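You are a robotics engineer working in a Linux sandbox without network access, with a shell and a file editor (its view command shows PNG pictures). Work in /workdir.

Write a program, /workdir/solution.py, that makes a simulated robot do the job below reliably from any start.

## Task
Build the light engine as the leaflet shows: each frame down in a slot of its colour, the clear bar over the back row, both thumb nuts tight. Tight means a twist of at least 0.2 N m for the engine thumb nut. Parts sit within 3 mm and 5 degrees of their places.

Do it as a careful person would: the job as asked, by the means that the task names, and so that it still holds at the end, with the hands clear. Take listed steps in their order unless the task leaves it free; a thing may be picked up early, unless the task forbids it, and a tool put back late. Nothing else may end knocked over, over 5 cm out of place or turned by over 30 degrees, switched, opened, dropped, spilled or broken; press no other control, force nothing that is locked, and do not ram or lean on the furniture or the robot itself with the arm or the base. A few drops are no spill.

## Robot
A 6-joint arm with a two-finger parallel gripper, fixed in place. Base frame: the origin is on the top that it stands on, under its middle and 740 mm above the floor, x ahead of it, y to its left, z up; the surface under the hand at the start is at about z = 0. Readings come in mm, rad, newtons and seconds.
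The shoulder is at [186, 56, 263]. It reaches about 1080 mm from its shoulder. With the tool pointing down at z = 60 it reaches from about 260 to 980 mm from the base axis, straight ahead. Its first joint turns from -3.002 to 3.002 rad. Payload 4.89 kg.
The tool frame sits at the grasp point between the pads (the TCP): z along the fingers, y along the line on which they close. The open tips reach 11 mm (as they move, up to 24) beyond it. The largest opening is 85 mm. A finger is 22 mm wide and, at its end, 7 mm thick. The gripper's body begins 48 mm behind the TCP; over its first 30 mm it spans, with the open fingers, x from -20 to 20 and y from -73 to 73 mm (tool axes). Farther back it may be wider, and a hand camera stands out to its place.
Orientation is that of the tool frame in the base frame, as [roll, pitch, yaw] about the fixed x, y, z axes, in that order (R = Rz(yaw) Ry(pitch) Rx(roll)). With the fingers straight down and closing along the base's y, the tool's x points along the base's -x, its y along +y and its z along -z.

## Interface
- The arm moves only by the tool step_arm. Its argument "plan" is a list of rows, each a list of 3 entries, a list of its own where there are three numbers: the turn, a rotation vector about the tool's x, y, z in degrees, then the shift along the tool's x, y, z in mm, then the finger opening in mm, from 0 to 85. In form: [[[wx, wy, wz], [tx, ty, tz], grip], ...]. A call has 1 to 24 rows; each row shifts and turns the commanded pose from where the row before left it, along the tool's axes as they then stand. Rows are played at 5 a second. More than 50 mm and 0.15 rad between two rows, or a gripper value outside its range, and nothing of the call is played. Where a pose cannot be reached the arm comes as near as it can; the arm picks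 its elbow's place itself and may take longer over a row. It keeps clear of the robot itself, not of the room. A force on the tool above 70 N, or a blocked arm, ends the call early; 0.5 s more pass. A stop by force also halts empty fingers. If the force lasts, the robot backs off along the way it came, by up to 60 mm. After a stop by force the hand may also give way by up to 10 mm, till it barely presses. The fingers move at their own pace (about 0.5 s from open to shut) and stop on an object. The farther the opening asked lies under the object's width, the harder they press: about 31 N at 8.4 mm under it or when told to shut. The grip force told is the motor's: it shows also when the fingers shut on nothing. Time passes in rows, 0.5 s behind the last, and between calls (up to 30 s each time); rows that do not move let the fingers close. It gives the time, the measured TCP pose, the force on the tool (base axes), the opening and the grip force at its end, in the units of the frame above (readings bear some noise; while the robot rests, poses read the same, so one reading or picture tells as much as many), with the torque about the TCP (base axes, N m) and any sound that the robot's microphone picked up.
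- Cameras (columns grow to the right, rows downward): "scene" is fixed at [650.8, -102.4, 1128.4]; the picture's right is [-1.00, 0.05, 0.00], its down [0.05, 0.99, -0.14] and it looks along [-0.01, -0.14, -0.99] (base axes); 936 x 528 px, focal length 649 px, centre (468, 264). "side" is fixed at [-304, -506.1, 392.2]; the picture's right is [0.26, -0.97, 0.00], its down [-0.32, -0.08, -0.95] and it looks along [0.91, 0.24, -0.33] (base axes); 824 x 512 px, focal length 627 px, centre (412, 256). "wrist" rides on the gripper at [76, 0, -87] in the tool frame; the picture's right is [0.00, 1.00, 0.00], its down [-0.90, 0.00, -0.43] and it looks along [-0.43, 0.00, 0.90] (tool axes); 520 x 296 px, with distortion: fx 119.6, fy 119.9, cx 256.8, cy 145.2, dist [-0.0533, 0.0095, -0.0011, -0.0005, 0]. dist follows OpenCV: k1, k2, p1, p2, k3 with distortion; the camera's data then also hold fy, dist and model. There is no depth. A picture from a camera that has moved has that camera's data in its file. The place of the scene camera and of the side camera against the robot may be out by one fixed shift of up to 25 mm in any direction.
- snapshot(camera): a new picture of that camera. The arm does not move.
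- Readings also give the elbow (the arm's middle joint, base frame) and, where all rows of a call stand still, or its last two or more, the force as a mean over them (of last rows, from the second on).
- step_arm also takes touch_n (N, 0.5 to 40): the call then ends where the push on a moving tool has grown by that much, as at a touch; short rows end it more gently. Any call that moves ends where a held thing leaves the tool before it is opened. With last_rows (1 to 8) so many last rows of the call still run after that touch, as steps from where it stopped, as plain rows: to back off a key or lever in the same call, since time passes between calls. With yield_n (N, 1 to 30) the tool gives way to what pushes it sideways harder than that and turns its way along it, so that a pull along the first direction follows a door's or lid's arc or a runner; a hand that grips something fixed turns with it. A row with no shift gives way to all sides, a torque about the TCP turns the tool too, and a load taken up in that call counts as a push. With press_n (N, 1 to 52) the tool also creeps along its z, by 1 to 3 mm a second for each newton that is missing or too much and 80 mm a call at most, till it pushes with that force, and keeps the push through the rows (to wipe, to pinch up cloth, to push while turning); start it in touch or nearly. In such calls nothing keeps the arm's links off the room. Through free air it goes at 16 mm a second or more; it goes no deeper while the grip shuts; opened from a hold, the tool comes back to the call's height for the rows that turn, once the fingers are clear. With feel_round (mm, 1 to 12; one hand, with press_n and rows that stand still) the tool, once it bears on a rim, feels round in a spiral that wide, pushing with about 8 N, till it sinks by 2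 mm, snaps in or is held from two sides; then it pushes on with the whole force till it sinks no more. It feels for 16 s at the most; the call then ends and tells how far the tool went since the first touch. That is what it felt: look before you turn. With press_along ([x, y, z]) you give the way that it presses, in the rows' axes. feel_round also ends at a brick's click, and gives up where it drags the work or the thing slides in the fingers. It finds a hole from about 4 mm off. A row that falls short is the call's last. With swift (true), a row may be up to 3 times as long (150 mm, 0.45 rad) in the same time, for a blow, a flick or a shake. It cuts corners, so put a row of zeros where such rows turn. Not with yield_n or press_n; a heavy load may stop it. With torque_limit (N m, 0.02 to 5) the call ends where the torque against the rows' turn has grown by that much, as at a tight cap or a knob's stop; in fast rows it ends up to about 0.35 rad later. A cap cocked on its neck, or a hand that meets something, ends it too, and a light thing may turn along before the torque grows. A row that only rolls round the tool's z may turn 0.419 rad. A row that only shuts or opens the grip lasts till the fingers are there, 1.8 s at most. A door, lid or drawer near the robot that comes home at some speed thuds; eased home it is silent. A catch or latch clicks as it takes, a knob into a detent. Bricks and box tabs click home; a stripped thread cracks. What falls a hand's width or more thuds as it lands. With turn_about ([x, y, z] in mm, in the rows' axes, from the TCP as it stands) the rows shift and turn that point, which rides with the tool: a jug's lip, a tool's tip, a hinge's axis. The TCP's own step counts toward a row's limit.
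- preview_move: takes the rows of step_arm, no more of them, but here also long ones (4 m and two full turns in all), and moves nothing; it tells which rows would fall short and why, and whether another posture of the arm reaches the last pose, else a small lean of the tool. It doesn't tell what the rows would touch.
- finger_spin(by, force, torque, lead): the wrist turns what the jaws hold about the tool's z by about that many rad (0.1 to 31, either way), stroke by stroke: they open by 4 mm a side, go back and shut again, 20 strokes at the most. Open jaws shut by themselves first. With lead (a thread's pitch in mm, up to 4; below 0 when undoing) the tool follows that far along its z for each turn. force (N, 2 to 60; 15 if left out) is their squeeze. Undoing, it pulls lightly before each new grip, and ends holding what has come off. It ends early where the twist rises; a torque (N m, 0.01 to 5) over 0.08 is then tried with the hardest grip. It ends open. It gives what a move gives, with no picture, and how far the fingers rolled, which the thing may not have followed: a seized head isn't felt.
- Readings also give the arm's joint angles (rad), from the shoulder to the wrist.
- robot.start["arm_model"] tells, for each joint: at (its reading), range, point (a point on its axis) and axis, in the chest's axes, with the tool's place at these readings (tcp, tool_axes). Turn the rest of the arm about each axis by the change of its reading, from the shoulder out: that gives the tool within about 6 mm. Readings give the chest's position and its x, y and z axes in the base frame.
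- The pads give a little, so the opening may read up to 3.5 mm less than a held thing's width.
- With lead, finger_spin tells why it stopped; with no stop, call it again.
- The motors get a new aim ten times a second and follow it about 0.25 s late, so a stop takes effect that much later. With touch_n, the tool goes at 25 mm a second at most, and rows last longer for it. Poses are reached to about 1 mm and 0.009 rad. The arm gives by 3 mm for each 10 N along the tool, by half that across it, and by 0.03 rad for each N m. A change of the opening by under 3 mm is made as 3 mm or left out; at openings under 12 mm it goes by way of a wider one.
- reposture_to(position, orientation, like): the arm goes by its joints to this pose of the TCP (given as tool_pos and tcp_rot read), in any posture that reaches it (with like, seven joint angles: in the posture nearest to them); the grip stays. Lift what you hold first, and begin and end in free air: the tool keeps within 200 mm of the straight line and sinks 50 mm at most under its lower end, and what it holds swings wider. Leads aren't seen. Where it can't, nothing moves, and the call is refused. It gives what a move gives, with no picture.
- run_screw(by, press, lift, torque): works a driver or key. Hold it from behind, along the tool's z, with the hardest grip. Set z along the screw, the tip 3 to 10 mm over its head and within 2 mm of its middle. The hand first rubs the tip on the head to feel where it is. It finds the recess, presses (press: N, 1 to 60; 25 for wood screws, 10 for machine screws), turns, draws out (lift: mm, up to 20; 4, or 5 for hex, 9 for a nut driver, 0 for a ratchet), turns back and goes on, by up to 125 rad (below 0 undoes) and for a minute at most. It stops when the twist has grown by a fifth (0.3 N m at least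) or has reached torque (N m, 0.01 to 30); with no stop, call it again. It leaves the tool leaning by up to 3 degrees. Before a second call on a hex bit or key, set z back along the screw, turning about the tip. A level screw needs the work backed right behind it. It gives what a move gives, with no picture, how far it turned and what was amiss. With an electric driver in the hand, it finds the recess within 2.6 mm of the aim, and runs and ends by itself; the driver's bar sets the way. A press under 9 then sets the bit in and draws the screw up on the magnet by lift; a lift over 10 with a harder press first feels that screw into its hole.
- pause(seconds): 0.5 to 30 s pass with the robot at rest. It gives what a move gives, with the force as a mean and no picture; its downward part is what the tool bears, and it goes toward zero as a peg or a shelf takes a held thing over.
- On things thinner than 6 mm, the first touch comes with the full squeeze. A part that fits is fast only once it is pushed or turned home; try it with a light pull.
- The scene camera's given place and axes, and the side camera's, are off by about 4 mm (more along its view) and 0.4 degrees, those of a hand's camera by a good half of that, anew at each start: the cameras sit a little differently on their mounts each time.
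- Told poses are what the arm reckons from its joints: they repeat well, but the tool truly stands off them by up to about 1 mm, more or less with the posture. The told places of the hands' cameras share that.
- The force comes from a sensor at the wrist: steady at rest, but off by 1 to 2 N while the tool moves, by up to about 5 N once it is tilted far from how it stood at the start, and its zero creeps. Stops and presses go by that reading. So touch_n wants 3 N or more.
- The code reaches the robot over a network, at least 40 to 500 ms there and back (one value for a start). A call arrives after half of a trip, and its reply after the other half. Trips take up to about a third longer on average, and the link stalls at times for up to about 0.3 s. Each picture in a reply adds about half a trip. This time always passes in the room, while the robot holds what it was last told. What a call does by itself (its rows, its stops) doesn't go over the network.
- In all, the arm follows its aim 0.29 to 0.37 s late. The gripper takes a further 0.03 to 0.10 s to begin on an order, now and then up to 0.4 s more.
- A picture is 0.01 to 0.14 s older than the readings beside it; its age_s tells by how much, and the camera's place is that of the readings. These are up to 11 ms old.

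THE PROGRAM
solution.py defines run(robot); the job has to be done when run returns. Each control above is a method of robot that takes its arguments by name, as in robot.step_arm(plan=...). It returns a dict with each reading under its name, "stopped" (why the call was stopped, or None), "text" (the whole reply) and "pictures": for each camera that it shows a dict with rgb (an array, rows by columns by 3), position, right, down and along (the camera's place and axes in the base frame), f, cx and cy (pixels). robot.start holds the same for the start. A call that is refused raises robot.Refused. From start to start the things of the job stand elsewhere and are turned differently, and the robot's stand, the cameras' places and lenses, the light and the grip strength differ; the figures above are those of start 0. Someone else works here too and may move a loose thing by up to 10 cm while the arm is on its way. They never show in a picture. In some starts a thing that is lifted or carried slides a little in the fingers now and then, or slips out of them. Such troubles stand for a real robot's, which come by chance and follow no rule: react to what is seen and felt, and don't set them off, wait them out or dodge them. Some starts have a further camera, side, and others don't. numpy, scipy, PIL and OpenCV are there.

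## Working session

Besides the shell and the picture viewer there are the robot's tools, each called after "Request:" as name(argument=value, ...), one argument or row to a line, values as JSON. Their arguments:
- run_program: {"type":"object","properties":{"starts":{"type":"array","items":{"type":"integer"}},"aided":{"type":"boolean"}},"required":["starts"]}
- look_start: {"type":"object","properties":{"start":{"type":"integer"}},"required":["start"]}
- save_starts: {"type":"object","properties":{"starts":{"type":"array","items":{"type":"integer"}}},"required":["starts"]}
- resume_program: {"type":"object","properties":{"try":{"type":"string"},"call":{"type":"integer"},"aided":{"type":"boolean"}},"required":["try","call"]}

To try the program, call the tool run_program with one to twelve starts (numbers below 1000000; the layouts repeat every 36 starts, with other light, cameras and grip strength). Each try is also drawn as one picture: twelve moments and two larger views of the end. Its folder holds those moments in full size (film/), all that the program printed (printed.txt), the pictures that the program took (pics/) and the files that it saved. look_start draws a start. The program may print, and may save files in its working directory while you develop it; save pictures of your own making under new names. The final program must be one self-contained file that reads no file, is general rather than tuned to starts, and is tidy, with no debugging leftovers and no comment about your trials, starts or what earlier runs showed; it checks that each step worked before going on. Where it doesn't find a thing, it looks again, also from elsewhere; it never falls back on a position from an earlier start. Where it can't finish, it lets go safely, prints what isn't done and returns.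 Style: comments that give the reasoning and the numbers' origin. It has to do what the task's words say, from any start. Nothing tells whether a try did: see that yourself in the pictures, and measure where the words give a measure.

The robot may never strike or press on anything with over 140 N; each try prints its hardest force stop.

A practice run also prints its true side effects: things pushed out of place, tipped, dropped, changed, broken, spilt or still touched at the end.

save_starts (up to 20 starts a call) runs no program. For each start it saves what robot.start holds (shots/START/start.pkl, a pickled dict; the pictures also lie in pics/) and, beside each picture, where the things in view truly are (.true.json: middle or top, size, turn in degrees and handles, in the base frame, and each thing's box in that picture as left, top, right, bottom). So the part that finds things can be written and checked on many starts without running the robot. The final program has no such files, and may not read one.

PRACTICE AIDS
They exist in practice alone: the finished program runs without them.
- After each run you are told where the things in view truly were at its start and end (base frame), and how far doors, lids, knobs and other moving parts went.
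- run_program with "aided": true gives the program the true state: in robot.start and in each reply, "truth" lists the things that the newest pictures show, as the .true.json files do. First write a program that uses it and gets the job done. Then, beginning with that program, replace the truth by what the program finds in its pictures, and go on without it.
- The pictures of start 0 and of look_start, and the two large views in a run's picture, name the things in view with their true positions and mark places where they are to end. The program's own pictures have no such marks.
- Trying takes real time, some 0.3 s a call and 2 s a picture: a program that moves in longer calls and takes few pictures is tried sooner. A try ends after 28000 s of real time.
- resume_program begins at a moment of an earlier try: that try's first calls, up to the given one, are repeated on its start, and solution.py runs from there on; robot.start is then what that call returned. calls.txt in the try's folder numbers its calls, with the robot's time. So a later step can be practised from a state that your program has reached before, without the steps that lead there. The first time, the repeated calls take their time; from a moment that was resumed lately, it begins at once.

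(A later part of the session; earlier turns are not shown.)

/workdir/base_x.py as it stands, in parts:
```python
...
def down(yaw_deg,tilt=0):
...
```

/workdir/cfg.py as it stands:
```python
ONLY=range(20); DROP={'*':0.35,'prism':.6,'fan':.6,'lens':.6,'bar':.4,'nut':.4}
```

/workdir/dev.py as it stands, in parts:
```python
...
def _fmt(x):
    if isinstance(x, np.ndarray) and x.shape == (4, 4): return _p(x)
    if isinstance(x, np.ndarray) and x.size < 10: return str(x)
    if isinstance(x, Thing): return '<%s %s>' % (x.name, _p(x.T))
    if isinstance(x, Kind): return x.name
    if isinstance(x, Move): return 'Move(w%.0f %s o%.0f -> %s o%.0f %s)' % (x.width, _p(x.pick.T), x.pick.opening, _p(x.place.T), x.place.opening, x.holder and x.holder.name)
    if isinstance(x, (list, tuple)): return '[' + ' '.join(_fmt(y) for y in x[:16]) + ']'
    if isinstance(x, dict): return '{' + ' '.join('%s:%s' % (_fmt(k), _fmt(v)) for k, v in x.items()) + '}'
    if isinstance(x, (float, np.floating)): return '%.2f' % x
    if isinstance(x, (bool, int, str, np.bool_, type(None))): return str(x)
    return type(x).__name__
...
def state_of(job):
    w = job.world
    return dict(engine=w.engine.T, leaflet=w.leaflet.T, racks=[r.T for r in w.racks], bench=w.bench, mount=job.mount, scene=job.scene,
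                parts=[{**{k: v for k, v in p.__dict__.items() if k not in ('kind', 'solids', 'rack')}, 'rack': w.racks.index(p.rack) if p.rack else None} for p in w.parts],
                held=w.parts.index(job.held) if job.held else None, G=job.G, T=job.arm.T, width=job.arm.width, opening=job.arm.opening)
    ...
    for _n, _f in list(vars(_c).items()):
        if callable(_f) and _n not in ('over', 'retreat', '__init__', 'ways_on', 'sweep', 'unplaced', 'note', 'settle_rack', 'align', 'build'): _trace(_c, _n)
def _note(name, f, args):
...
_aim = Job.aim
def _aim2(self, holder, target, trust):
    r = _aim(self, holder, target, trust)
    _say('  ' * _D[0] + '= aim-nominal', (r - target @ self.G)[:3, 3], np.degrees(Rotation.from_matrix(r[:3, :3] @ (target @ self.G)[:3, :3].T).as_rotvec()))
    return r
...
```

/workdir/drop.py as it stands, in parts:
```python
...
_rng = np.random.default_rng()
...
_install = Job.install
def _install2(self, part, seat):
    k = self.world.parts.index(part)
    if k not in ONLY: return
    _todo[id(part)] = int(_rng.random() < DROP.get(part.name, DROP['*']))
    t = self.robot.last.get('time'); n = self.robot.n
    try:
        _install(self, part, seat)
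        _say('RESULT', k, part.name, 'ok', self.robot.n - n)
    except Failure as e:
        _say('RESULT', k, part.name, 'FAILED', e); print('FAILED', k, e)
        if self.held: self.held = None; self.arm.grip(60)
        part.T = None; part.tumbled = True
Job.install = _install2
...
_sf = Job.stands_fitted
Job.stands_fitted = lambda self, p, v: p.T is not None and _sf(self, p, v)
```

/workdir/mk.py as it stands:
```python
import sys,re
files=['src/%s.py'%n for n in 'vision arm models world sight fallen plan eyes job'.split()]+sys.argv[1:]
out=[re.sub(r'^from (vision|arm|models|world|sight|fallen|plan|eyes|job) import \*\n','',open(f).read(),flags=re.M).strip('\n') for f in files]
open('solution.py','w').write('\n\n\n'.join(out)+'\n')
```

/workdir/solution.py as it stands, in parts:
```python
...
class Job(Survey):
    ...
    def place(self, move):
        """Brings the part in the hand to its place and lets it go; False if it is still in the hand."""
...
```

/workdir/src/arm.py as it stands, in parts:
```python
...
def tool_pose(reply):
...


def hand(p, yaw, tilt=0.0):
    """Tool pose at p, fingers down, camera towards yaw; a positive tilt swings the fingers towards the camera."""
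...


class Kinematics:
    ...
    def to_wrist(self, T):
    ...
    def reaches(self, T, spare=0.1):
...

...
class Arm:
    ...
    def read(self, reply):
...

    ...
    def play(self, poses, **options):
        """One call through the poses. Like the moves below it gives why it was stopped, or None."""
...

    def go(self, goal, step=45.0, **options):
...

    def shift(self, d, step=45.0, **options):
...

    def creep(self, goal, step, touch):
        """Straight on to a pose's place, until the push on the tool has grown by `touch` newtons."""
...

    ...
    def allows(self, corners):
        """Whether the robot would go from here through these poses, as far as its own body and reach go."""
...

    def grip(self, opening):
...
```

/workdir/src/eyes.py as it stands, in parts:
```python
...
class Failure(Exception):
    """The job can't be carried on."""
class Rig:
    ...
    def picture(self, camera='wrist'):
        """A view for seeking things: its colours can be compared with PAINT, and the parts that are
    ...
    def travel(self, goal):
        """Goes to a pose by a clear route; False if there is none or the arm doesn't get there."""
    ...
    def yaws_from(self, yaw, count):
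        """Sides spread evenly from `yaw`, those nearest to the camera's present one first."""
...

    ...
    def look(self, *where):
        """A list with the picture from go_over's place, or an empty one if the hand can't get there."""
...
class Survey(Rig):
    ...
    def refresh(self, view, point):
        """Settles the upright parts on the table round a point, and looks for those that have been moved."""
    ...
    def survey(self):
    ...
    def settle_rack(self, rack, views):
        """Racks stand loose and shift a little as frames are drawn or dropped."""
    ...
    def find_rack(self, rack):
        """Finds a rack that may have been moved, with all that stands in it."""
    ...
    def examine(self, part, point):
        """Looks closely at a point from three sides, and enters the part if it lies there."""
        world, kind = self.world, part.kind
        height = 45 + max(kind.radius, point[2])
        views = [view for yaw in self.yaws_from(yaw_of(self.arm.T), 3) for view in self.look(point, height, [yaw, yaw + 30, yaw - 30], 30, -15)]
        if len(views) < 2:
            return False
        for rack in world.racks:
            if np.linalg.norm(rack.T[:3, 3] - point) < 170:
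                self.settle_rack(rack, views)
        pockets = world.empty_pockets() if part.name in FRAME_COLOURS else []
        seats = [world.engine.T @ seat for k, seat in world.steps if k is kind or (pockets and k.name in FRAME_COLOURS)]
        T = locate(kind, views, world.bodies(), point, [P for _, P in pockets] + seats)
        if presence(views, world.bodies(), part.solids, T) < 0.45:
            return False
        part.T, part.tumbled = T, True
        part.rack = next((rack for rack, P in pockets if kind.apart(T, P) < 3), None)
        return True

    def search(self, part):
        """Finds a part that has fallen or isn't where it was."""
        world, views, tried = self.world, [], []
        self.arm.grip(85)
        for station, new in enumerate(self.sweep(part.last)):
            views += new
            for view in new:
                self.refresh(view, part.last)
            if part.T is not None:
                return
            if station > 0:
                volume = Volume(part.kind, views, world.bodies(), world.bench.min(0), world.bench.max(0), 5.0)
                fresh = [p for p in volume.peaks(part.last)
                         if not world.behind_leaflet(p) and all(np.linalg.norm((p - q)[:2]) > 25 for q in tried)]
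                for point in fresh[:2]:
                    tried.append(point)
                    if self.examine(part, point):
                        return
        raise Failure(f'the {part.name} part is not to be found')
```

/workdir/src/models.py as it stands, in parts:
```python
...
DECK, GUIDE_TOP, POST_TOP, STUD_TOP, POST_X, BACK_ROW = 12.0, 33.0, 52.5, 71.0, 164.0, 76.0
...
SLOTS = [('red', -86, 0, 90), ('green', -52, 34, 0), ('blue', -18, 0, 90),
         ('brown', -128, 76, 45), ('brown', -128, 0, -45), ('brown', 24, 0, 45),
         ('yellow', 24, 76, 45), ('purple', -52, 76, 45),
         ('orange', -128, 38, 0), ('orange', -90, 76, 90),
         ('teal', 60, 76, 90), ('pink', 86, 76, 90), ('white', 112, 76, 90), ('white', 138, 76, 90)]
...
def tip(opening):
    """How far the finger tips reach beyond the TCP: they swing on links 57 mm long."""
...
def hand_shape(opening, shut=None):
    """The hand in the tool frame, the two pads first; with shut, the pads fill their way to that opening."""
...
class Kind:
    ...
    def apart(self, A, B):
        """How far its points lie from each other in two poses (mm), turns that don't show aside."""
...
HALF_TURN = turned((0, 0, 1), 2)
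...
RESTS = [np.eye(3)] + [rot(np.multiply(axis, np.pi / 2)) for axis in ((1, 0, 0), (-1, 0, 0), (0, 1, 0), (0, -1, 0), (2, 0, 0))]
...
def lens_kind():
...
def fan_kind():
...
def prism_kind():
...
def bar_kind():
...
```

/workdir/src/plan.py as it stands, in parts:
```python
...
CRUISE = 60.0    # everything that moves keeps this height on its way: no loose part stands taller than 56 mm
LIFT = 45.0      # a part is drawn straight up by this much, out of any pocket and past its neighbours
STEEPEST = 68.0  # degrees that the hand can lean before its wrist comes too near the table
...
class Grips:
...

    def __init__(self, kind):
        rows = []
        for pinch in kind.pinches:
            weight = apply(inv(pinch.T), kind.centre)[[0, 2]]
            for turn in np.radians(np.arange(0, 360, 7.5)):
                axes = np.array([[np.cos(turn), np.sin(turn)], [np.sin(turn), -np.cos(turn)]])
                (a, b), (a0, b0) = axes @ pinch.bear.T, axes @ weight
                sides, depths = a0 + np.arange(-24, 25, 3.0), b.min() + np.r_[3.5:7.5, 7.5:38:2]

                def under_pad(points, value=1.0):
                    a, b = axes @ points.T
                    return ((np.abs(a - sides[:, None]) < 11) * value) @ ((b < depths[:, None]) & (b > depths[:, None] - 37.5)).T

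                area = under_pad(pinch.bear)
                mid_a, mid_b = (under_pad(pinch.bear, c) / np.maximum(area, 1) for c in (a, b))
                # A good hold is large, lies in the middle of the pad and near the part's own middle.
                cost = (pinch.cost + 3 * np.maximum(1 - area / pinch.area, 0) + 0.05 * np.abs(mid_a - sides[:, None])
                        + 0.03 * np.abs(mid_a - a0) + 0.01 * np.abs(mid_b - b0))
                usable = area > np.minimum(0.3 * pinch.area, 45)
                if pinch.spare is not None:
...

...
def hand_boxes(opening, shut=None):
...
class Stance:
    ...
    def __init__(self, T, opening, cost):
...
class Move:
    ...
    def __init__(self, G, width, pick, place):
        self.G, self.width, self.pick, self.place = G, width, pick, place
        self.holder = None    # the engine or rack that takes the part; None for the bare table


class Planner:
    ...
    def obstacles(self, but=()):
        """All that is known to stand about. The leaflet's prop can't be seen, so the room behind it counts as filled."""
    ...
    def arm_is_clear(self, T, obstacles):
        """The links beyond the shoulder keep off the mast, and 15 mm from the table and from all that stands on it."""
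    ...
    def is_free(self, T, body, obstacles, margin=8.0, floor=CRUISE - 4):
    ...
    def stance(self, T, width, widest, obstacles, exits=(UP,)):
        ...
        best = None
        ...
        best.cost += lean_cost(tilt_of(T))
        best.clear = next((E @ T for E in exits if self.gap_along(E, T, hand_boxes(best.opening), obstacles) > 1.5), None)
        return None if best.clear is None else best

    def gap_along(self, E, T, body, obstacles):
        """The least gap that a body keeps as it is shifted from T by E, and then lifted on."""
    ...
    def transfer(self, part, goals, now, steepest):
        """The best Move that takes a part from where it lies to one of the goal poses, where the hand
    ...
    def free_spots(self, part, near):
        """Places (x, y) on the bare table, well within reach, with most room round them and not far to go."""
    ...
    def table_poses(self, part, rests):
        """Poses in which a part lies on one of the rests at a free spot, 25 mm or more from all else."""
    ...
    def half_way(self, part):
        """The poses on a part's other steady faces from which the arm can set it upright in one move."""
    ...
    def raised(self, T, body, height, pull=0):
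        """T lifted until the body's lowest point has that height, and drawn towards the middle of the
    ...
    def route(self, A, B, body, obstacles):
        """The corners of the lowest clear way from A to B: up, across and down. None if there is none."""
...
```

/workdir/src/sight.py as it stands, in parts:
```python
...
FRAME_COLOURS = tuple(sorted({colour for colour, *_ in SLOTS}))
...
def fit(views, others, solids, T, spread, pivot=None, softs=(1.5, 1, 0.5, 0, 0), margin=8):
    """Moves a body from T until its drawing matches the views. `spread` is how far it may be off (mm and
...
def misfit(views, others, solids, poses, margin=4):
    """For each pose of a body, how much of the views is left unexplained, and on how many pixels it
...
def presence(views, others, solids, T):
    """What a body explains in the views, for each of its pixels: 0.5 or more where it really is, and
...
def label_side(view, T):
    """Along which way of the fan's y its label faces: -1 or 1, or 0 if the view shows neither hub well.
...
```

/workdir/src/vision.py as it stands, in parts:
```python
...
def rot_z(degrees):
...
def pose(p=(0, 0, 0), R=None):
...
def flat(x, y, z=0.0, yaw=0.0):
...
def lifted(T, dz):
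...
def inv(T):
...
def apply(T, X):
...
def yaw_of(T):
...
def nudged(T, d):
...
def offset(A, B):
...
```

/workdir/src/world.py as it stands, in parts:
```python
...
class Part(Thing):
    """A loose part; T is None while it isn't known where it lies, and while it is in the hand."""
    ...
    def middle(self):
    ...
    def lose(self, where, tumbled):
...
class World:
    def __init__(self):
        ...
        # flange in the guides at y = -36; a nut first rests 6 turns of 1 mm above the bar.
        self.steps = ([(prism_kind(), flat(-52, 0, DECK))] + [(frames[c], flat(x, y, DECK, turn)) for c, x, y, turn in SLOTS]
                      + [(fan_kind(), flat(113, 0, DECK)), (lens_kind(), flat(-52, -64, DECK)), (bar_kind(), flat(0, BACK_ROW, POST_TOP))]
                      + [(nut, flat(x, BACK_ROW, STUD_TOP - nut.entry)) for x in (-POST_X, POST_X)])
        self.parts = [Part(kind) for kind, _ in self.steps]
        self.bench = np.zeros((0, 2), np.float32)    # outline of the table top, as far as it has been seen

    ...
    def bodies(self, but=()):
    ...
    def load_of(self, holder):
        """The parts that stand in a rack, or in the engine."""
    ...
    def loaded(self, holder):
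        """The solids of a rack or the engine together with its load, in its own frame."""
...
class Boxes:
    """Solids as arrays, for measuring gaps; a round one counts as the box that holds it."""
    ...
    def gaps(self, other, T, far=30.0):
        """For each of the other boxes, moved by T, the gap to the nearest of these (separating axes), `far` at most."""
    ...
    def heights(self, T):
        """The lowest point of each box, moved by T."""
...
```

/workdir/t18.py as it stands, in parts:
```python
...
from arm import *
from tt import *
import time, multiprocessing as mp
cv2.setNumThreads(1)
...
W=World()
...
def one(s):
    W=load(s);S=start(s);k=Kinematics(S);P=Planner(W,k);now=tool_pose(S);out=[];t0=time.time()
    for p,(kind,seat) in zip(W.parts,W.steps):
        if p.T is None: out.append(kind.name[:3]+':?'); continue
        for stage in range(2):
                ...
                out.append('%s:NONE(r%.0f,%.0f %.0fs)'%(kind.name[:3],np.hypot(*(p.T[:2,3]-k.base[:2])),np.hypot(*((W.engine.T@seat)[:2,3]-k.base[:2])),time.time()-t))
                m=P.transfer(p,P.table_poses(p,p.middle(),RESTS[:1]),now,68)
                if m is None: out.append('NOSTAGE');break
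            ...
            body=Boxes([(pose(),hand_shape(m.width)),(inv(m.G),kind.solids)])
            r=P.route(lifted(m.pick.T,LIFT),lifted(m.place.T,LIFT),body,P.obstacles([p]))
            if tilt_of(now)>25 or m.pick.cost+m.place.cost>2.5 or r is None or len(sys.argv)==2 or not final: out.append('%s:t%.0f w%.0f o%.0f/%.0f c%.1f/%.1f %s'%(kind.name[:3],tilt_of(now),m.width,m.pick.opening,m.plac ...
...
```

```bash
cd /workdir && cat > src/job.py <<'EOF'
from eyes import *

# ---------------------------------------------------------------------------------------------
# The job.
# ---------------------------------------------------------------------------------------------

class Job(Survey):
    def ways_on(self, part, seat):
        """Where a part may go next, best first, as (poses, steepest lean of the hand). Only what stands
        upright goes to its seat. What has fallen is first brought onto the bare table, where its height is
        known exactly and the hand has room to lean, and is then set upright there."""
        planner, up = self.planner, part.T[2, :3]
        if up[2] > 0.99:
            yield [seat], 50
        elif np.abs(up).max() > 0.97 and apply(part.T, part.kind.hull)[:, 2].min() < 2:
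            yield planner.table_poses(part, RESTS[:1]), STEEPEST
            yield planner.half_way(part), STEEPEST
        yield planner.table_poses(part, [part.T[:3, :3]]), STEEPEST

    def choose(self, part, seat):
        """The best Move for a part, of those that the robot can carry out; None if there is none."""
        planner = self.planner
        for goals, steepest in self.ways_on(part, seat):
            for _ in range(6):
                move = goals and planner.transfer(part, goals, self.arm.T, steepest)
                if not move:
                    break
                body = Boxes([(pose(), hand_shape(move.width)), (inv(move.G), part.solids)])
                move.above = planner.raised(lifted(move.place.T, part.kind.entry + 10), body, CRUISE)
                fetch = planner.route(self.arm.T, move.pick.clear, hand_boxes(move.pick.opening), planner.obstacles())
                bring = planner.route(move.pick.clear, move.above, body, planner.obstacles([part]))
                if fetch is None or not self.arm.allows(fetch + [move.pick.T]):
                    planner.barred.append(move.pick.T)
                elif bring is None or not self.arm.allows(fetch + bring + [move.place.T]):
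                    planner.barred.append(move.place.T)
                else:
                    return move
        return None

    def inspect(self, part, move):
        """Settles a part's pose from the posture in which it will be taken, so that the arm's own
        errors cancel. False if it isn't there."""
        world = self.world
        self.arm.grip(move.pick.opening)
        if not self.travel(self.planner.raised(move.pick.clear, self.body(), CRUISE)):
            self.planner.barred.append(move.pick.T)
            return False
        view, point = self.picture(), part.middle()
        if part.rack:
            self.settle_rack(part.rack, [view])
        self.refresh(view, point)
        if part.T is None:
            return False
        T, matches = fit([view], world.bodies([part]), part.solids, part.T, (1.5, 1.5, 0, 0, 0, 1.5), pose(part.middle()), (1, 0.5, 0))
        if presence([view], world.bodies([part]), part.solids, T) > 0.2:
            part.T = T
            return part.name != 'fan' or self.read_label(part, view)
        if part.rack:
            self.find_rack(part.rack)
        self.relocate(part, part.middle())
        return False

    def read_label(self, fan, view):
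        """The fan's outline doesn't tell its front from its back; only the label on its hub does."""
        side = label_side(view, fan.T)
        for yaw in self.yaws_from(yaw_of(fan.T) + 90, 2):
            if side == 0:
                side = sum(label_side(v, fan.T) for v in self.look(fan.middle(), 75, [yaw, yaw + 30, yaw - 30], 30, -15))
        if side > 0:
            fan.T = fan.T @ HALF_TURN[1]
        return side != 0

    def retreat(self, way=(0, 0, LIFT)):
        self.arm.go(self.planner.raised(pose(way) @ self.arm.T, self.body(), 0), 15)

    def pick(self, part, move):
        """Takes a part and draws it clear; False if the hand doesn't find it as it was seen."""
        arm, stance = self.arm, move.pick
        way = (stance.clear - stance.T)[:3, 3]
        if abs(arm.opening - stance.opening) > 1:
            arm.grip(stance.opening)
        if not self.travel(stance.clear):
            self.planner.barred.append(stance.T)
            return False
        touched = arm.creep(stance.T, 4, 5)
        if arm.T[2, 3] - stance.T[2, 3] < (2 if touched else 3.5):
            arm.grip(0)
            # The pads give, so the opening reads up to 3.5 mm under the width.
            if -3.5 < arm.width - move.width < 2.5:
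                # The pads have centred and squared the part; only along their faces does it lie as it stood.
                self.held, self.G, arm.load = part, nudged(move.G, offset(stance.T, arm.T) * (1, 0, 1, 0, 1, 0)), arm.width
                part.T = part.rack = None
                if not arm.creep(pose(way) @ arm.T, 5, 15):
                    return True
                self.held = None
            arm.grip(stance.opening)
        self.planner.barred.append(stance.T)
        self.retreat(way)
        self.relocate(part, apply(stance.T @ inv(move.G), part.kind.centre))
        return False

    def aim(self, move, trust, on_engine):
        """Looks at the part in the hand and at its place, and gives the tool pose that brings it there;
        None if the hand would have no room in that pose. Parts slide down in the fingers; otherwise the grip as
        it was taken is known better than a picture tells it, unless that differs clearly or is to be trusted."""
        world, part, view = self.world, self.held, self.view()
        engine, load, target = world.engine, self.arm.T @ inv(self.G), move.target
        if on_engine:
            others = world.bodies([engine] + world.load_of(engine)) + [(load, part.solids)]
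            seen = fit([view], others, world.loaded(engine), engine.T, (1, 1, 0.3, 0, 0, 0.15), softs=(1, 0.5, 0))[0]
            target = seen @ inv(engine.T) @ target
        seen = fit([view], world.bodies(), part.solids, load, (2, 0.3, 3, 0.3, 4, 0.5), self.arm.T)[0]
        moved = apply(seen, part.kind.centre) - apply(load, part.kind.centre)
        if not (trust or np.linalg.norm(moved[:2]) > 2.5 or np.linalg.norm(offset(load, seen)[3:]) > 0.1):
            seen = lifted(load, moved[2])
        goal = target @ inv(seen) @ self.arm.T
        as_planned = np.linalg.norm(offset(goal, move.place.T)[3:]) < 0.06
        return goal if as_planned or self.planner.stance(goal, move.width, 6, self.planner.obstacles()) else None

    def descend(self, goal, height):
        """Goes across to stand over a pose, and then down to that height above it."""
        self.arm.go(lifted(goal, self.arm.T[2, 3] - goal[2, 3]))
        self.arm.creep(lifted(goal, height), 5, 6)

    def enter(self, goal, entry):
        """Lowers the part in the hand till it bears; True if it has then gone in by most of `entry`."""
        arm = self.arm
        self.descend(goal, entry + 5)
        # A thin part that is held by its faces would only swivel between the pads if it were to feel round.
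        for feel in (True, False) if arm.width > 8 else (False,):
            # Friction in a guide can stop the hand early, so it pushes on for as long as the part sinks.
            for _ in range(3):
                before = arm.T[2, 3]
                arm.creep(lifted(goal, -6), 1.5, 8)
                if arm.T[2, 3] < goal[2, 3] + 1 or before - arm.T[2, 3] < 0.4:
                    break
            if arm.T[2, 3] - goal[2, 3] < 0.45 * entry:
                return True
            if feel:
                arm.play([arm.T] * 2, press_n=9, feel_round=3, press_along=(-arm.T[2, :3]).tolist())
                goal = pose((*arm.T[:2, 3], goal[2, 3]), arm.T[:3, :3])
        return False

    def insert(self, move):
        """Brings the part in the hand into its seat and lets it go; False if it is still in the hand."""
        arm, part = self.arm, self.held
        # If two aims miss, the next ones lie a little to each side: the guides take what comes within about 1.5 mm.
        for attempt, aside in enumerate([(0, 0), (0, 0), (0, 1.3), (0, -1.3), (1.3, 0), (-1.3, 0)]):
            # The bar's holes lie so far apart that the least turn in the fingers matters.
            goal = self.aim(move, attempt > 1 or attempt != (part.name == 'bar'), True) if self.travel(move.above) else None
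            if goal is None:
                break
            if self.enter(pose(move.target[:3, :2] @ aside) @ goal, part.kind.entry):
                arm.grip(move.place.opening)
                self.held, part.T, part.fitted = None, move.target, True
                self.retreat()
                if not self.stands_fitted(part, [self.view()]):
                    self.relocate(part, part.middle())
                return True
            arm.shift((0, 0, move.above[2, 3] - arm.T[2, 3]), 5)
        return False

    def set_down(self, move):
        """Brings the part in the hand to its pose on the table and lets it go; False if it is still in the hand."""
        goal = self.aim(move, True, False) if self.travel(move.above) else None
        if goal is not None:
            self.descend(goal, 8)
            self.arm.creep(lifted(goal, -6), 1, 4)
            self.release(move.place.opening)
        return goal is not None

    def release(self, opening):
        """Lets go of a part that bears on the table, and looks at how it has come to lie."""
        part, self.held = self.held, None
        point = apply(self.arm.T @ inv(self.G), part.kind.centre)
        self.arm.grip(opening)
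        self.retreat()
        self.relocate(part, point)

    def unload(self):
        """Sets down whatever is in the hand on a free spot, just as it is held."""
        arm, part = self.arm, self.held
        for (x, y), yaw in itertools.product(self.planner.free_spots(part, arm.T[:3, 3]), (0, 45, -45, 90, -90)):
            if self.travel(self.planner.raised(pose((x, y, 0), rot_z(yaw) @ arm.T[:3, :3]), self.body(), CRUISE)):
                arm.creep(lifted(arm.T, -hand_boxes(round(arm.width)).heights(arm.T).min()), 3, 4)
                return self.release(min(arm.width + 20, 85))
        raise Failure(f'there is no way to set the {part.name} part down')

    def after_slip(self):
        """Rises with the fingers still shut, so that they brush nothing; what they still hold is set down."""
        part, self.held = self.held, None
        part.lose(self.arm.T[:3, 3].copy(), tumbled=True)
        self.arm.go(self.planner.raised(self.arm.T, self.body(), CRUISE + 25), 10, touch_n=15)
        if self.arm.width > 2:
            self.held = part
            self.unload()

    def stands_fitted(self, part, views):
        """Whether the views show a part in its seat, within the 3 mm that are allowed, and not stuck on its way in."""
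        others, spread = self.world.bodies([part]), (1.5, 1.5, 2, 1.5, 1.5, 1.5)
        tries = [fit(views, others, part.solids, lifted(part.T, dz), spread, pose(part.middle()), (1, 0.5, 0))[0]
                 for dz in np.arange(0, part.kind.entry + 1, 7)]
        T = tries[np.argmin(misfit(views, others, part.solids, tries)[:, 0])]
        return presence(views, others, part.solids, T) > 0.25 and np.linalg.norm(apply(T, part.kind.centre) - part.middle()) < 3

    def advance(self, part, seat):
        """One try at bringing a part to its seat, or nearer to that."""
        if part.T is None:
            self.search(part)
        if part.name != 'fan' and part.kind.apart(part.T, seat) < 3:
            part.T, part.fitted = seat, True
            return
        move = self.choose(part, seat)
        if move and not self.inspect(part, move):
            return
        move = move and self.choose(part, seat)
        if not move:
            # What was barred may not be in the way once the part has been looked at again.
            self.planner.barred.clear()
            self.relocate(part, part.middle())
        elif self.pick(part, move):
            if not (self.insert(move) if part.kind.apart(move.target, seat) < 1 else self.set_down(move)):
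                self.planner.barred.append(move.place.T)
                self.unload()

    def install(self, part):
        self.planner.barred.clear()
        for _ in range(14):
            try:
                self.advance(part, self.world.engine.T @ part.seat)
            except Slip:
                self.after_slip()
            if part.fitted:
                return
        raise Failure(f'the {part.name} part does not go into its place')

    def tighten(self, nut):
        """Runs a nut down its stud and tightens it."""
        arm = self.arm
        # The finger tips end just under the knurled head, and the wrist starts from the middle of its range.
        tools = [hand(nut.T[:3, 3] + (0, 0, 9 + tip(25)), yaw) for yaw in range(0, 360, 30)]
        arm.grip(39)
        T = next((T for T in sorted(tools, key=lambda T: abs(self.kin.to_wrist(T)[5])) if self.travel(lifted(T, 30))), None)
        if T is None:
            raise Failure('the hand cannot be brought over a thumb nut')
        arm.creep(T, 3, 5)
        stopped = None
        for _ in range(5):
            # Half as much again as the 0.2 N m that count as tight; the thread's pitch is 1 mm.
            stopped = arm.read(self.robot.finger_spin(by=12.5, force=15, lead=1.0, torque=0.3))
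            if stopped:
                break
        arm.opening = 39
        self.retreat()
        nut.T = lifted(nut.T, POST_TOP + 3 - nut.T[2, 3])
        return 'torque asked' in (stopped or '') and self.stands_fitted(nut, [self.view()])

    def doubtful(self, parts):
        """Those of the fitted parts that don't show in their seats from the engine's front and back."""
        engine = self.world.engine
        self.arm.grip(85)
        views = [view for yaw in self.yaws_from(yaw_of(engine.T) + 90, 2) for view in self.look(engine.T[:3, 3], 130, [yaw, yaw + 30, yaw - 30])]
        return [part for part in parts if not self.stands_fitted(part, views)]

    def build(self):
        self.survey()
        *optics, bar, left, right = self.world.parts
        for part in optics:
            self.install(part)
        # The bar shuts the back row in, so all is checked before it goes on.
        for part in self.doubtful(optics):
            self.relocate(part, part.middle())
            self.install(part)
        self.install(bar)
        for nut in (left, right):
            self.install(nut)
            if not self.tighten(nut):
                raise Failure('a thumb nut is not tight')
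        print([p.name for p in self.doubtful(self.world.parts)])


def run(robot):
    job = Job(robot)
    try:
        job.build()
    except (Failure, robot.Refused) as reason:
        print('Not done:', reason)
EOF
python3 - <<'EOF'
import re
def sub(f,a,b,n=1):
    s=open(f).read(); assert a in s,(f,a); open(f,'w').write(s.replace(a,b,n))
sub('src/plan.py','''        self.holder = None    # the engine or rack that takes the part; None for the bare table
''','''        self.target = place.T @ inv(G)    # the part's pose at the end
        self.above = None                 # the tool pose from which it is aimed and lowered
''')
sub('src/world.py','''    def __init__(self, kind):
        super().__init__(kind.name, kind.solids)
        self.kind = kind
''','''    def __init__(self, kind, seat):
        super().__init__(kind.name, kind.solids)
        self.kind = kind
        self.seat = seat        # its place in the engine's frame
''')
sub('src/world.py','''        self.steps = ([(prism_kind(), flat(-52, 0, DECK))] + [(frames[c], flat(x, y, DECK, turn)) for c, x, y, turn in SLOTS]
                      + [(fan_kind(), flat(113, 0, DECK)), (lens_kind(), flat(-52, -64, DECK)), (bar_kind(), flat(0, BACK_ROW, POST_TOP))]
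                      + [(nut, flat(x, BACK_ROW, STUD_TOP - nut.entry)) for x in (-POST_X, POST_X)])
        self.parts = [Part(kind) for kind, _ in self.steps]
''','''        steps = ([(prism_kind(), flat(-52, 0, DECK))] + [(frames[c], flat(x, y, DECK, turn)) for c, x, y, turn in SLOTS]
                 + [(fan_kind(), flat(113, 0, DECK)), (lens_kind(), flat(-52, -64, DECK)), (bar_kind(), flat(0, BACK_ROW, POST_TOP))]
                 + [(nut, flat(x, BACK_ROW, STUD_TOP - nut.entry)) for x in (-POST_X, POST_X)])
        self.parts = [Part(kind, seat) for kind, seat in steps]
''')
sub('src/eyes.py','''        seats = [world.engine.T @ seat for k, seat in world.steps if k is kind or (pockets and k.name in FRAME_COLOURS)]
''','''        seats = [world.engine.T @ p.seat for p in world.parts if p.kind is kind or {p.name, part.name} <= set(FRAME_COLOURS)]
''')
sub('src/eyes.py','''    def search(self, part):''','''    def relocate(self, part, point):
        """Forgets a part's pose and takes it anew at a point; if it isn't there, it has to be sought."""
        part.lose(point, tumbled=True)
        self.examine(part, point)

    def search(self, part):''')
sub('dev.py',"x.place.opening, x.holder and x.holder.name)","x.place.opening, 'engine' if x.target[2, 3] > 11 and x.target[2, 2] > .99 else 'table')")
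sub('dev.py',"if k not in ('kind', 'solids', 'rack')}","if k not in ('kind', 'solids', 'rack', 'seat')}")
sub('dev.py','''def _aim2(self, holder, target, trust):
    r = _aim(self, holder, target, trust)
''','''def _aim2(self, move, *a):
    r = _aim(self, move, *a); target = move.target
    if r is None: return r
''')
sub('dev.py',"('over', 'retreat',","('descend', 'retreat',")
sub('drop.py','def _install2(self, part, seat):','def _install2(self, part):')
sub('drop.py','_install(self, part, seat)','_install(self, part)')
sub('drop.py','part.T = None; part.tumbled = True','''if part.T is None or part.rack or part.fitted: part.T = None; part.rack = None; part.fitted = False
        part.tumbled = True''')
sub('drop.py',"_todo[id(part)] = int(_rng.random() < DROP.get(part.name, DROP['*']))","_todo.setdefault(id(part), int(_rng.random() < DROP.get(part.name, DROP['*'])))")
sub('drop.py',"Job.stands_fitted = lambda self, p, v: p.T is not None and _sf(self, p, v)","_df = Job.doubtful\nJob.doubtful = lambda self, parts: _df(self, [p for p in parts if p.fitted])")
sub('t18.py','for p,(kind,seat) in zip(W.parts,W.steps):\n','for p in W.parts:\n        kind,seat=p.kind,p.seat\n')
sub('t18.py','P.table_poses(p,p.middle(),RESTS[:1])','P.table_poses(p,RESTS[:1])')
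sub('t18.py','r=P.route(lifted(m.pick.T,LIFT),','r=P.route(m.pick.clear,')
EOF
grep -n "steps" src/*.py t2[678].py | grep -v "climb\|steps = np\|np.diag(steps)"; export OMP_NUM_THREADS=1 OPENBLAS_NUM_THREADS=1; time python3 t18.py 0 9 16 12
```

```text
src/arm.py:79:            need = (np.linalg.norm(steps, axis=2) / [step, turn]).max()
src/arm.py:106:        steps = [offset(A, B) for A, B in zip([self.T] + poses, poses)]
src/arm.py:107:        return [[np.degrees(d[3:]).tolist(), d[:3].tolist(), float(self.opening)] for d in steps]
src/sight.py:144:        """Moves T uphill by ever smaller steps: shifts (mm) along the base axes and turns (degrees) about them."""
src/world.py:39:        steps = ([(prism_kind(), flat(-52, 0, DECK))] + [(frames[c], flat(x, y, DECK, turn)) for c, x, y, turn in SLOTS]
src/world.py:42:        self.parts = [Part(kind, seat) for kind, seat in steps]
t27.py:7:w=j.world;part=w.parts[k];part.T=None;seat=w.steps[k][1];pl=j.planner
(498.0 115.5 170.6 y146.0 u144.7) [290, 297, 318, 429, 71, 72, 119, 52] 13.93012849868305
(425.0 96.7 183.4 y146.4 u144.4) [290, 297, 324, 485, 146, 148, 148, 58] 19.54822932637091
(482.9 65.3 87.7 y56.1 u145.0) [290, 296, 278, 352, 19, 18, 73, 43] 17.37832832205932
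24.9 (625.8 -90.3 -0.0 y-0.9 u0.0) (630.9 -91.2 -0.0 y2.3 u0.0) (627.9 -87.7 -11.9 y2.5 u0.9) [ -2.87   3.59 -11.88  -0.94   0.04   0.18]
24.0 (628.6 -553.7 0.0 y176.0 u0.0) (639.3 -545.6 0.0 y175.7 u0.0) (638.8 -543.7 0.6 y175.6 u7.2) [ 0.58 -1.82  0.64 -7.15 -0.54 -0.13]
24.12 (583.4 -141.2 -0.0 y0.0 u0.0) (584.9 -136.3 -0.0 y0.8 u0.0) (581.0 -132.1 -8.1 y-0.4 u1.0) [-3.89  4.27 -8.07 -1.01  0.01 -1.22]
24.25 (594.0 -542.2 -0.0 y-176.1 u0.0) (599.7 -532.4 -0.0 y-175.7 u0.0) (601.6 -531.6 -0.7 y-175.9 u0.6) [-2.02 -0.66 -0.68 -0.61  0.05 -0.19]multiprocessing.pool.RemoteTraceback: 
"""
Traceback (most recent call last):
  File "/workdir/t18.py", line 25, in one
    W=load(s);S=start(s);k=Kinematics(S);P=Planner(W,k);now=tool_pose(S);out=[];t0=time.time()
                ^^^^^
NameError: name 'start' is not defined. Did you mean: 'strut'?
"""

The above exception was the direct cause of the following exception:

Traceback (most recent call last):
  File "/workdir/t18.py", line 45, in <module>
    with mp.Pool(2) as p: p.map(one,ss,1)
                          ~~~~~^^^^^^^^^^
NameError: name 'start' is not defined

real	0m14.355s
user	0m13.048s
sys	0m1.170s
```

```bash
cd /workdir && python3 - <<'EOF'
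s=open('t18.py').read()
s=s.replace("from tt import *\n","import pickle,glob\ndef start(s): return pickle.load(open('shots/%d/start.pkl'%s,'rb'))\ndef starts(): return [s for s in sorted(int(f[4:-4]) for f in glob.glob('lay/*.pkl')) if s<36 or s==40]\n")
open('t18.py','w').write(s)
EOF
export OMP_NUM_THREADS=1 OPENBLAS_NUM_THREADS=1; time python3 t18.py 0 9 16 12
```

```text
0 30s pri:t23 w30 o44/36 c0.8/2.2  | fan:? | len:?
9 45s fan:t30 w40 o54/54 c1.1/1.2  | nut:t15 w25 o39/39 c0.5/0.5 NOROUTE
16 27s pri:?
12 36s gre:t38 w6 o20/16 c1.5/2.2  | nut:t30 w25 o39/39 c1.1/1.1 
real	1m21.664s
user	2m11.773s
sys	0m2.697s
```

```bash
cd /workdir && export OMP_NUM_THREADS=1 OPENBLAS_NUM_THREADS=1; cat > /tmp/a.py <<'EOF'
import sys; sys.path.insert(0,'/workdir'); sys.path.insert(0,'/workdir/src')
from t18 import *
def PP(T): return 'None' if T is None else '(%.1f %.1f %.1f y%.1f u%.1f)' % (*T[:3, 3], yaw_of(T), np.degrees(np.arccos(np.clip(T[2, 2], -1, 1))))
W=load(9);S=start(9);k=Kinematics(S);P=Planner(W,k);now=tool_pose(S)
print([ (p.name,PP(p.T)) for p in W.parts[-3:]])
for p in W.parts[:-2]: p.T=W.engine.T@p.seat;p.rack=None
for p in W.parts[-2:]:
    m=P.transfer(p,[W.engine.T@p.seat],now,50)
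    body=Boxes([(pose(),hand_shape(m.width)),(inv(m.G),p.solids)])
    print(PP(m.pick.T),PP(m.pick.clear),PP(m.place.T))
    ob=P.obstacles([p])
    print(P.route(m.pick.clear,lifted(m.place.T,LIFT),body,ob) is None, P.is_free(m.pick.clear,body,ob,0.5,0),P.is_free(lifted(m.place.T,LIFT),body,ob,0.5,0), ob.gaps(body,m.pick.clear).min(),P.arm_is_clear(m.pick.clear,ob),P.arm_is_clear(lifted(m.place.T,LIFT),ob))
    p.T=W.engine.T@p.seat
EOF
python3 /tmp/a.py; ls shots/16 shots/16/pics; grep -h -A8 -i '"combining' shots/16/pics/*.true.json | head -30; grep -m3 "prism" runs/024_start16/log.txt
```

```text
[('bar', '(686.5 -536.9 0.0 y-22.0 u0.0)'), ('nut', '(325.3 -452.5 0.0 y6.0 u0.0)'), ('nut', '(364.6 -193.2 0.0 y0.0 u0.0)')]
(325.3 -452.5 29.9 y111.0 u180.0) (325.3 -452.5 74.9 y111.0 u180.0) (386.1 -196.2 92.9 y135.6 u180.0)
False True True 30.0 True True
(353.0 -193.2 30.2 y180.0 u165.0) (338.8 -179.1 75.2 y180.0 u165.0) (704.1 -198.8 93.2 y-149.4 u165.0)
True False True 8.720667286751366 True True
shots/16:
pics
start.pkl

shots/16/pics:
000_scene.json
000_scene.png
000_scene.true.json
000_side.json
000_side.png
000_side.true.json
000_wrist.json
000_wrist.png
000_wrist.true.json
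{"time_s": 0.0, "things": [{"name": "relay lens", "centre": [263.0, -376.0, 26.0], "size": [36.0, 6.0, 40.0], "yaw": -1.0, "tilt": 0, "foot_top_z": [6.0, 46.0], "box": [352, 196, 371, 216]}, {"name": "red picture panel", "centre": [264.0, -340.0, 31.0], "size": [36.0, 6.0, 50.0], "yaw": -1.0, "tilt": 0, "foot_top_z": [6.0, 56.0], "box": [365, 182, 384, 202]}, {"name": "fold mirror", "centre": [265.0, -304.0, 26.0], "size": [36.0, 6.0, 40.0], "yaw": -1.0, "tilt": 0, "foot_top_z": [6.0, 46.0], "box": [378, 167, 397, 187]}, {"name": "purple dichroic mirror", "centre": [266.0, -268.0, 26.0], "size": [36.0, 6.0, 40.0], "yaw": -1.0, "tilt": 0, "foot_top_z": [6.0, 46.0], "box": [391, 152, 410, 173]}, {"name": "fold mirror", "centre": [266.0, -232.0, 26.0], "size": [36.0, 6.0, 40.0], "yaw": -1.0, "tilt": 0, "foot_top_z": [6.0, 46.0], "box": [405, 138, 423, 159]}, {"name": "relay lens", "centre": [267.0, -196.0, 26.0], "size": [36.0, 6.0, 40.0], "yaw": -1.0, "tilt": 0, "foot_top_z": [6.0, 46.0], "box": [417, 124, 435, 144]}, {"name": "green picture panel", "centre": [268.0, -160.0, 31.0], "size": [36.0, 6.0, 50.0], "yaw": -1.0, "tilt": 0, "foot_top_z": [6.0, 56.0], "box": [430, 110, 447, 131]}, {"name": "lens array", "centre": [727.0, -368.0, 26.0], "size": [36.0, 6.0, 40.0], "yaw": -5.0, "tilt": 0, "foot_top_z": [6.0, 46.0], "box": [566, 353, 588, 372]}, {"name": "fold mirror", "centre": [730.0, -332.0, 26.0], "size": [36.0, 6.0, 40.0], "yaw": -5.0, "tilt": 0, "foot_top_z": [6.0, 46.0], "box": [580, 337, 602, 356]}, {"name": "blue picture panel", "centre": [733.0, -296.0, 31.0], "size": [36.0, 6.0, 50.0], "yaw": -5.0, "tilt": 0, "foot_top_z": [6.0, 56.0], "box": [594, 321, 616, 340]}, {"name": "polarising plate", "centre": [736.0, -260.0, 26.0], "size": [36.0, 6.0, 40.0], "yaw":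 -5.0, "tilt": 0, "foot_top_z": [6.0, 46.0], "box": [607, 306, 629, 325]}, {"name": "yellow dichroic mirror", "centre": [739.0, -224.0, 26.0], "size": [36.0, 6.0, 40.0], "yaw": -5.0, "tilt": 0, "foot_top_z": [6.0, 46.0], "box": [620, 290, 643, 309]}, {"name": "lens array", "centre": [742.0, -189.0, 26.0], "size": [36.0, 6.0, 40.0], "yaw": -5.0, "tilt": 0, "foot_top_z": [6.0, 46.0], "box": [633, 275, 656, 294]}, {"name": "condenser lens", "centre": [745.0, -153.0, 26.0], "size": [36.0, 6.0, 40.0], "yaw": -5.0, "tilt": 0, "foot_top_z": [6.0, 46.0], "box": [646, 260, 669, 279]}, {"name": "combining prism", "centre": [61.0, -253.0, 17.0], "size": [30.0, 30.0, 34.0], "yaw": 8.0, "tilt": 0, "foot_top_z": [0.0, 34.0], "box": [310, 85, 335, 112]}, {"name": "flanged zoom lens", "centre": [839.0, -200.0, 24.0], "size": [52.0, 62.0, 48.0], "yaw": -98.0, "tilt": 0, "foot_top_z": [0.0, 48.0], "box": [665, 304, 716, 350]}]}
--
{"time_s": 0.0, "things": [{"name": "relay lens", "centre": [263.0, -376.0, 26.0], "size": [36.0, 6.0, 40.0], "yaw": -1.0, "tilt": 0, "foot_top_z": [6.0, 46.0], "box": [294, 278, 305, 300]}, {"name": "red picture panel", "centre": [264.0, -340.0, 31.0], "size": [36.0, 6.0, 50.0], "yaw": -1.0, "tilt": 0, "foot_top_z": [6.0, 56.0], "box": [315, 270, 326, 297]}, {"name": "fold mirror", "centre": [265.0, -304.0, 26.0], "size": [36.0, 6.0, 40.0], "yaw": -1.0, "tilt": 0, "foot_top_z": [6.0, 46.0], "box": [335, 272, 347, 294]}, {"name": "purple dichroic mirror", "centre": [266.0, -268.0, 26.0], "size": [36.0, 6.0, 40.0], "yaw": -1.0, "tilt": 0, "foot_top_z": [6.0, 46.0], "box": [355, 270, 367, 291]}, {"name": "fold mirror", "centre": [266.0, -232.0, 26.0], "size": [36.0, 6.0, 40.0], "yaw": -1.0, "tilt": 0, "foot_top_z": [6.0, 46.0], "box": [375, 267, 387, 288]}, {"name":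 "relay lens", "centre": [267.0, -196.0, 26.0], "size": [36.0, 6.0, 40.0], "yaw": -1.0, "tilt": 0, "foot_top_z": [6.0, 46.0], "box": [393, 265, 405, 286]}, {"name": "green picture panel", "centre": [268.0, -160.0, 31.0], "size": [36.0, 6.0, 50.0], "yaw": -1.0, "tilt": 0, "foot_top_z": [6.0, 56.0], "box": [412, 258, 424, 280]}, {"name": "lens array", "centre": [727.0, -368.0, 26.0], "size": [36.0, 6.0, 40.0], "yaw": -5.0, "tilt": 0, "foot_top_z": [6.0, 46.0], "box": [448, 380, 469, 420]}, {"name": "fold mirror", "centre": [730.0, -332.0, 26.0], "size": [36.0, 6.0, 40.0], "yaw": -5.0, "tilt": 0, "foot_top_z": [6.0, 46.0], "box": [478, 374, 500, 413]}, {"name": "blue picture panel", "centre": [733.0, -296.0, 31.0], "size": [36.0, 6.0, 50.0], "yaw": -5.0, "tilt": 0, "foot_top_z": [6.0, 56.0], "box": [506, 363, 529, 407]}, {"name": "polarising plate", "centre": [736.0, -260.0, 26.0], "size": [36.0, 6.0, 40.0], "yaw": -5.0, "tilt": 0, "foot_top_z": [6.0, 46.0], "box": [534, 363, 558, 401]}, {"name": "yellow dichroic mirror", "centre": [739.0, -224.0, 26.0], "size": [36.0, 6.0, 40.0], "yaw": -5.0, "tilt": 0, "foot_top_z": [6.0, 46.0], "box": [560, 358, 585, 395]}, {"name": "lens array", "centre": [742.0, -189.0, 26.0], "size": [36.0, 6.0, 40.0], "yaw": -5.0, "tilt": 0, "foot_top_z": [6.0, 46.0], "box": [586, 353, 611, 389]}, {"name": "condenser lens", "centre": [745.0, -153.0, 26.0], "size": [36.0, 6.0, 40.0], "yaw": -5.0, "tilt": 0, "foot_top_z": [6.0, 46.0], "box": [611, 348, 636, 384]}, {"name": "combining prism", "centre": [61.0, -253.0, 17.0], "size": [30.0, 30.0, 34.0], "yaw": 8.0, "tilt": 0, "foot_top_z": [0.0, 34.0], "box": [314, 251, 335, 272]}, {"name": "flanged zoom lens", "centre": [839.0, -200.0, 24.0], "size": [52.0, 62.0, 48.0], "yaw": -98.0, "tilt": 0, "foot_top_z":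 [0.0, 48.0], "box": [622, 383, 703, 454]}]}
--
{"time_s": 0.0, "things": [{"name": "relay lens", "centre": [263.0, -376.0, 26.0], "size": [36.0, 6.0, 40.0], "yaw": -1.0, "tilt": 0, "foot_top_z": [6.0, 46.0], "box": [261, 124, 264, 136]}, {"name": "red picture panel", "centre": [264.0, -340.0, 31.0], "size": [36.0, 6.0, 50.0], "yaw": -1.0, "tilt": 0, "foot_top_z": [6.0, 56.0], "box": [271, 124, 274, 136]}, {"name": "fold mirror", "centre": [265.0, -304.0, 26.0], "size": [36.0, 6.0, 40.0], "yaw": -1.0, "tilt": 0, "foot_top_z": [6.0, 46.0], "box": [281, 124, 284, 136]}, {"name": "purple dichroic mirror", "centre": [266.0, -268.0, 26.0], "size": [36.0, 6.0, 40.0], "yaw": -1.0, "tilt": 0, "foot_top_z": [6.0, 46.0], "box": [290, 124, 294, 136]}, {"name": "fold mirror", "centre": [266.0, -232.0, 26.0], "size": [36.0, 6.0, 40.0], "yaw": -1.0, "tilt": 0, "foot_top_z": [6.0, 46.0], "box": [299, 124, 305, 137]}, {"name": "relay lens", "centre": [267.0, -196.0, 26.0], "size": [36.0, 6.0, 40.0], "yaw": -1.0, "tilt": 0, "foot_top_z": [6.0, 46.0], "box": [308, 125, 315, 137]}, {"name": "green picture panel", "centre": [268.0, -160.0, 31.0], "size": [36.0, 6.0, 50.0], "yaw": -1.0, "tilt": 0, "foot_top_z": [6.0, 56.0], "box": [317, 125, 325, 137]}, {"name": "lens array", "centre": [727.0, -368.0, 26.0], "size": [36.0, 6.0, 40.0], "yaw": -5.0, "tilt": 0, "foot_top_z": [6.0, 46.0]}, {"name": "fold mirror", "centre": [730.0, -332.0, 26.0], "size": [36.0, 6.0, 40.0], "yaw": -5.0, "tilt": 0, "foot_top_z": [6.0, 46.0]}, {"name": "blue picture panel", "centre": [733.0, -296.0, 31.0], "size": [36.0, 6.0, 50.0], "yaw": -5.0, "tilt": 0, "foot_top_z": [6.0, 56.0]}, {"name": "polarising plate", "centre": [736.0, -260.0, 26.0], "size": [36.0, 6.0, 40.0], "yaw": -5.0, "tilt": 0, "foot_top_z": [6.0, 46.0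]}, {"name": "yellow dichroic mirror", "centre": [739.0, -224.0, 26.0], "size": [36.0, 6.0, 40.0], "yaw": -5.0, "tilt": 0, "foot_top_z": [6.0, 46.0]}, {"name": "lens array", "centre": [742.0, -189.0, 26.0], "size": [36.0, 6.0, 40.0], "yaw": -5.0, "tilt": 0, "foot_top_z": [6.0, 46.0]}, {"name": "condenser lens", "centre": [745.0, -153.0, 26.0], "size": [36.0, 6.0, 40.0], "yaw": -5.0, "tilt": 0, "foot_top_z": [6.0, 46.0]}, {"name": "combining prism", "centre": [61.0, -253.0, 17.0], "size": [30.0, 30.0, 34.0], "yaw": 8.0, "tilt": 0, "foot_top_z": [0.0, 34.0], "box": [297, 58, 311, 73]}, {"name": "flanged zoom lens", "centre": [839.0, -200.0, 24.0], "size": [52.0, 62.0, 48.0], "yaw": -98.0, "tilt": 0, "foot_top_z": [0.0, 48.0], "box": [285, 216, 295, 230]}]}
  = spot {<prism None>:(62.7 -252.1 0.0 y99.0 u0.0)}
> install <prism (62.7 -252.1 0.0 y99.0 u0.0)> (-52.0 0.0 12.0 y0.0 u0.0)
  > advance <prism (62.7 -252.1 0.0 y99.0 u0.0)> (-52.0 0.0 12.0 y0.0 u0.0)
```

```bash
cd /workdir && export OMP_NUM_THREADS=1 OPENBLAS_NUM_THREADS=1; python3 - <<'EOF'
import pickle,sys
sys.path.insert(0,'src')
from vision import *
def sub(f,a,b,n=1):
    s=open(f).read(); assert a in s,(f,a); open(f,'w').write(s.replace(a,b,n))
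sub('src/plan.py','''        best.clear = next((E @ T for E in exits if self.gap_along(E, T, hand_boxes(best.opening), obstacles) > 1.5), None)
''','''        ways = (E for E in exits if self.kin.reaches(E @ T) and self.gap_along(E, T, hand_boxes(best.opening), obstacles) > 1.5)
        best.clear = next((E @ T for E in ways), None)
''')
L=pickle.load(open('lay/16.pkl','rb'));L['parts'][0]=flat(62,-252.5,0,98);pickle.dump(L,open('lay/16.pkl','wb'))
EOF
time python3 t18.py 9 16
```

```text
16 37s pri:t30 w30 o44/44 c1.1/1.7 
9 38s fan:t30 w40 o54/54 c1.1/1.2 
real	0m38.922s
user	1m12.350s
sys	0m1.641s
```

```bash
cd /workdir && export OMP_NUM_THREADS=1 OPENBLAS_NUM_THREADS=1; python3 mk.py dev.py drop.py cfg.py && python3 -m pyflakes solution.py 2>/dev/null | head; python3 -c "import solution" ; (nohup nice python3 t18.py > t18.out 2>&1 &)
```

```text
(no output)
```

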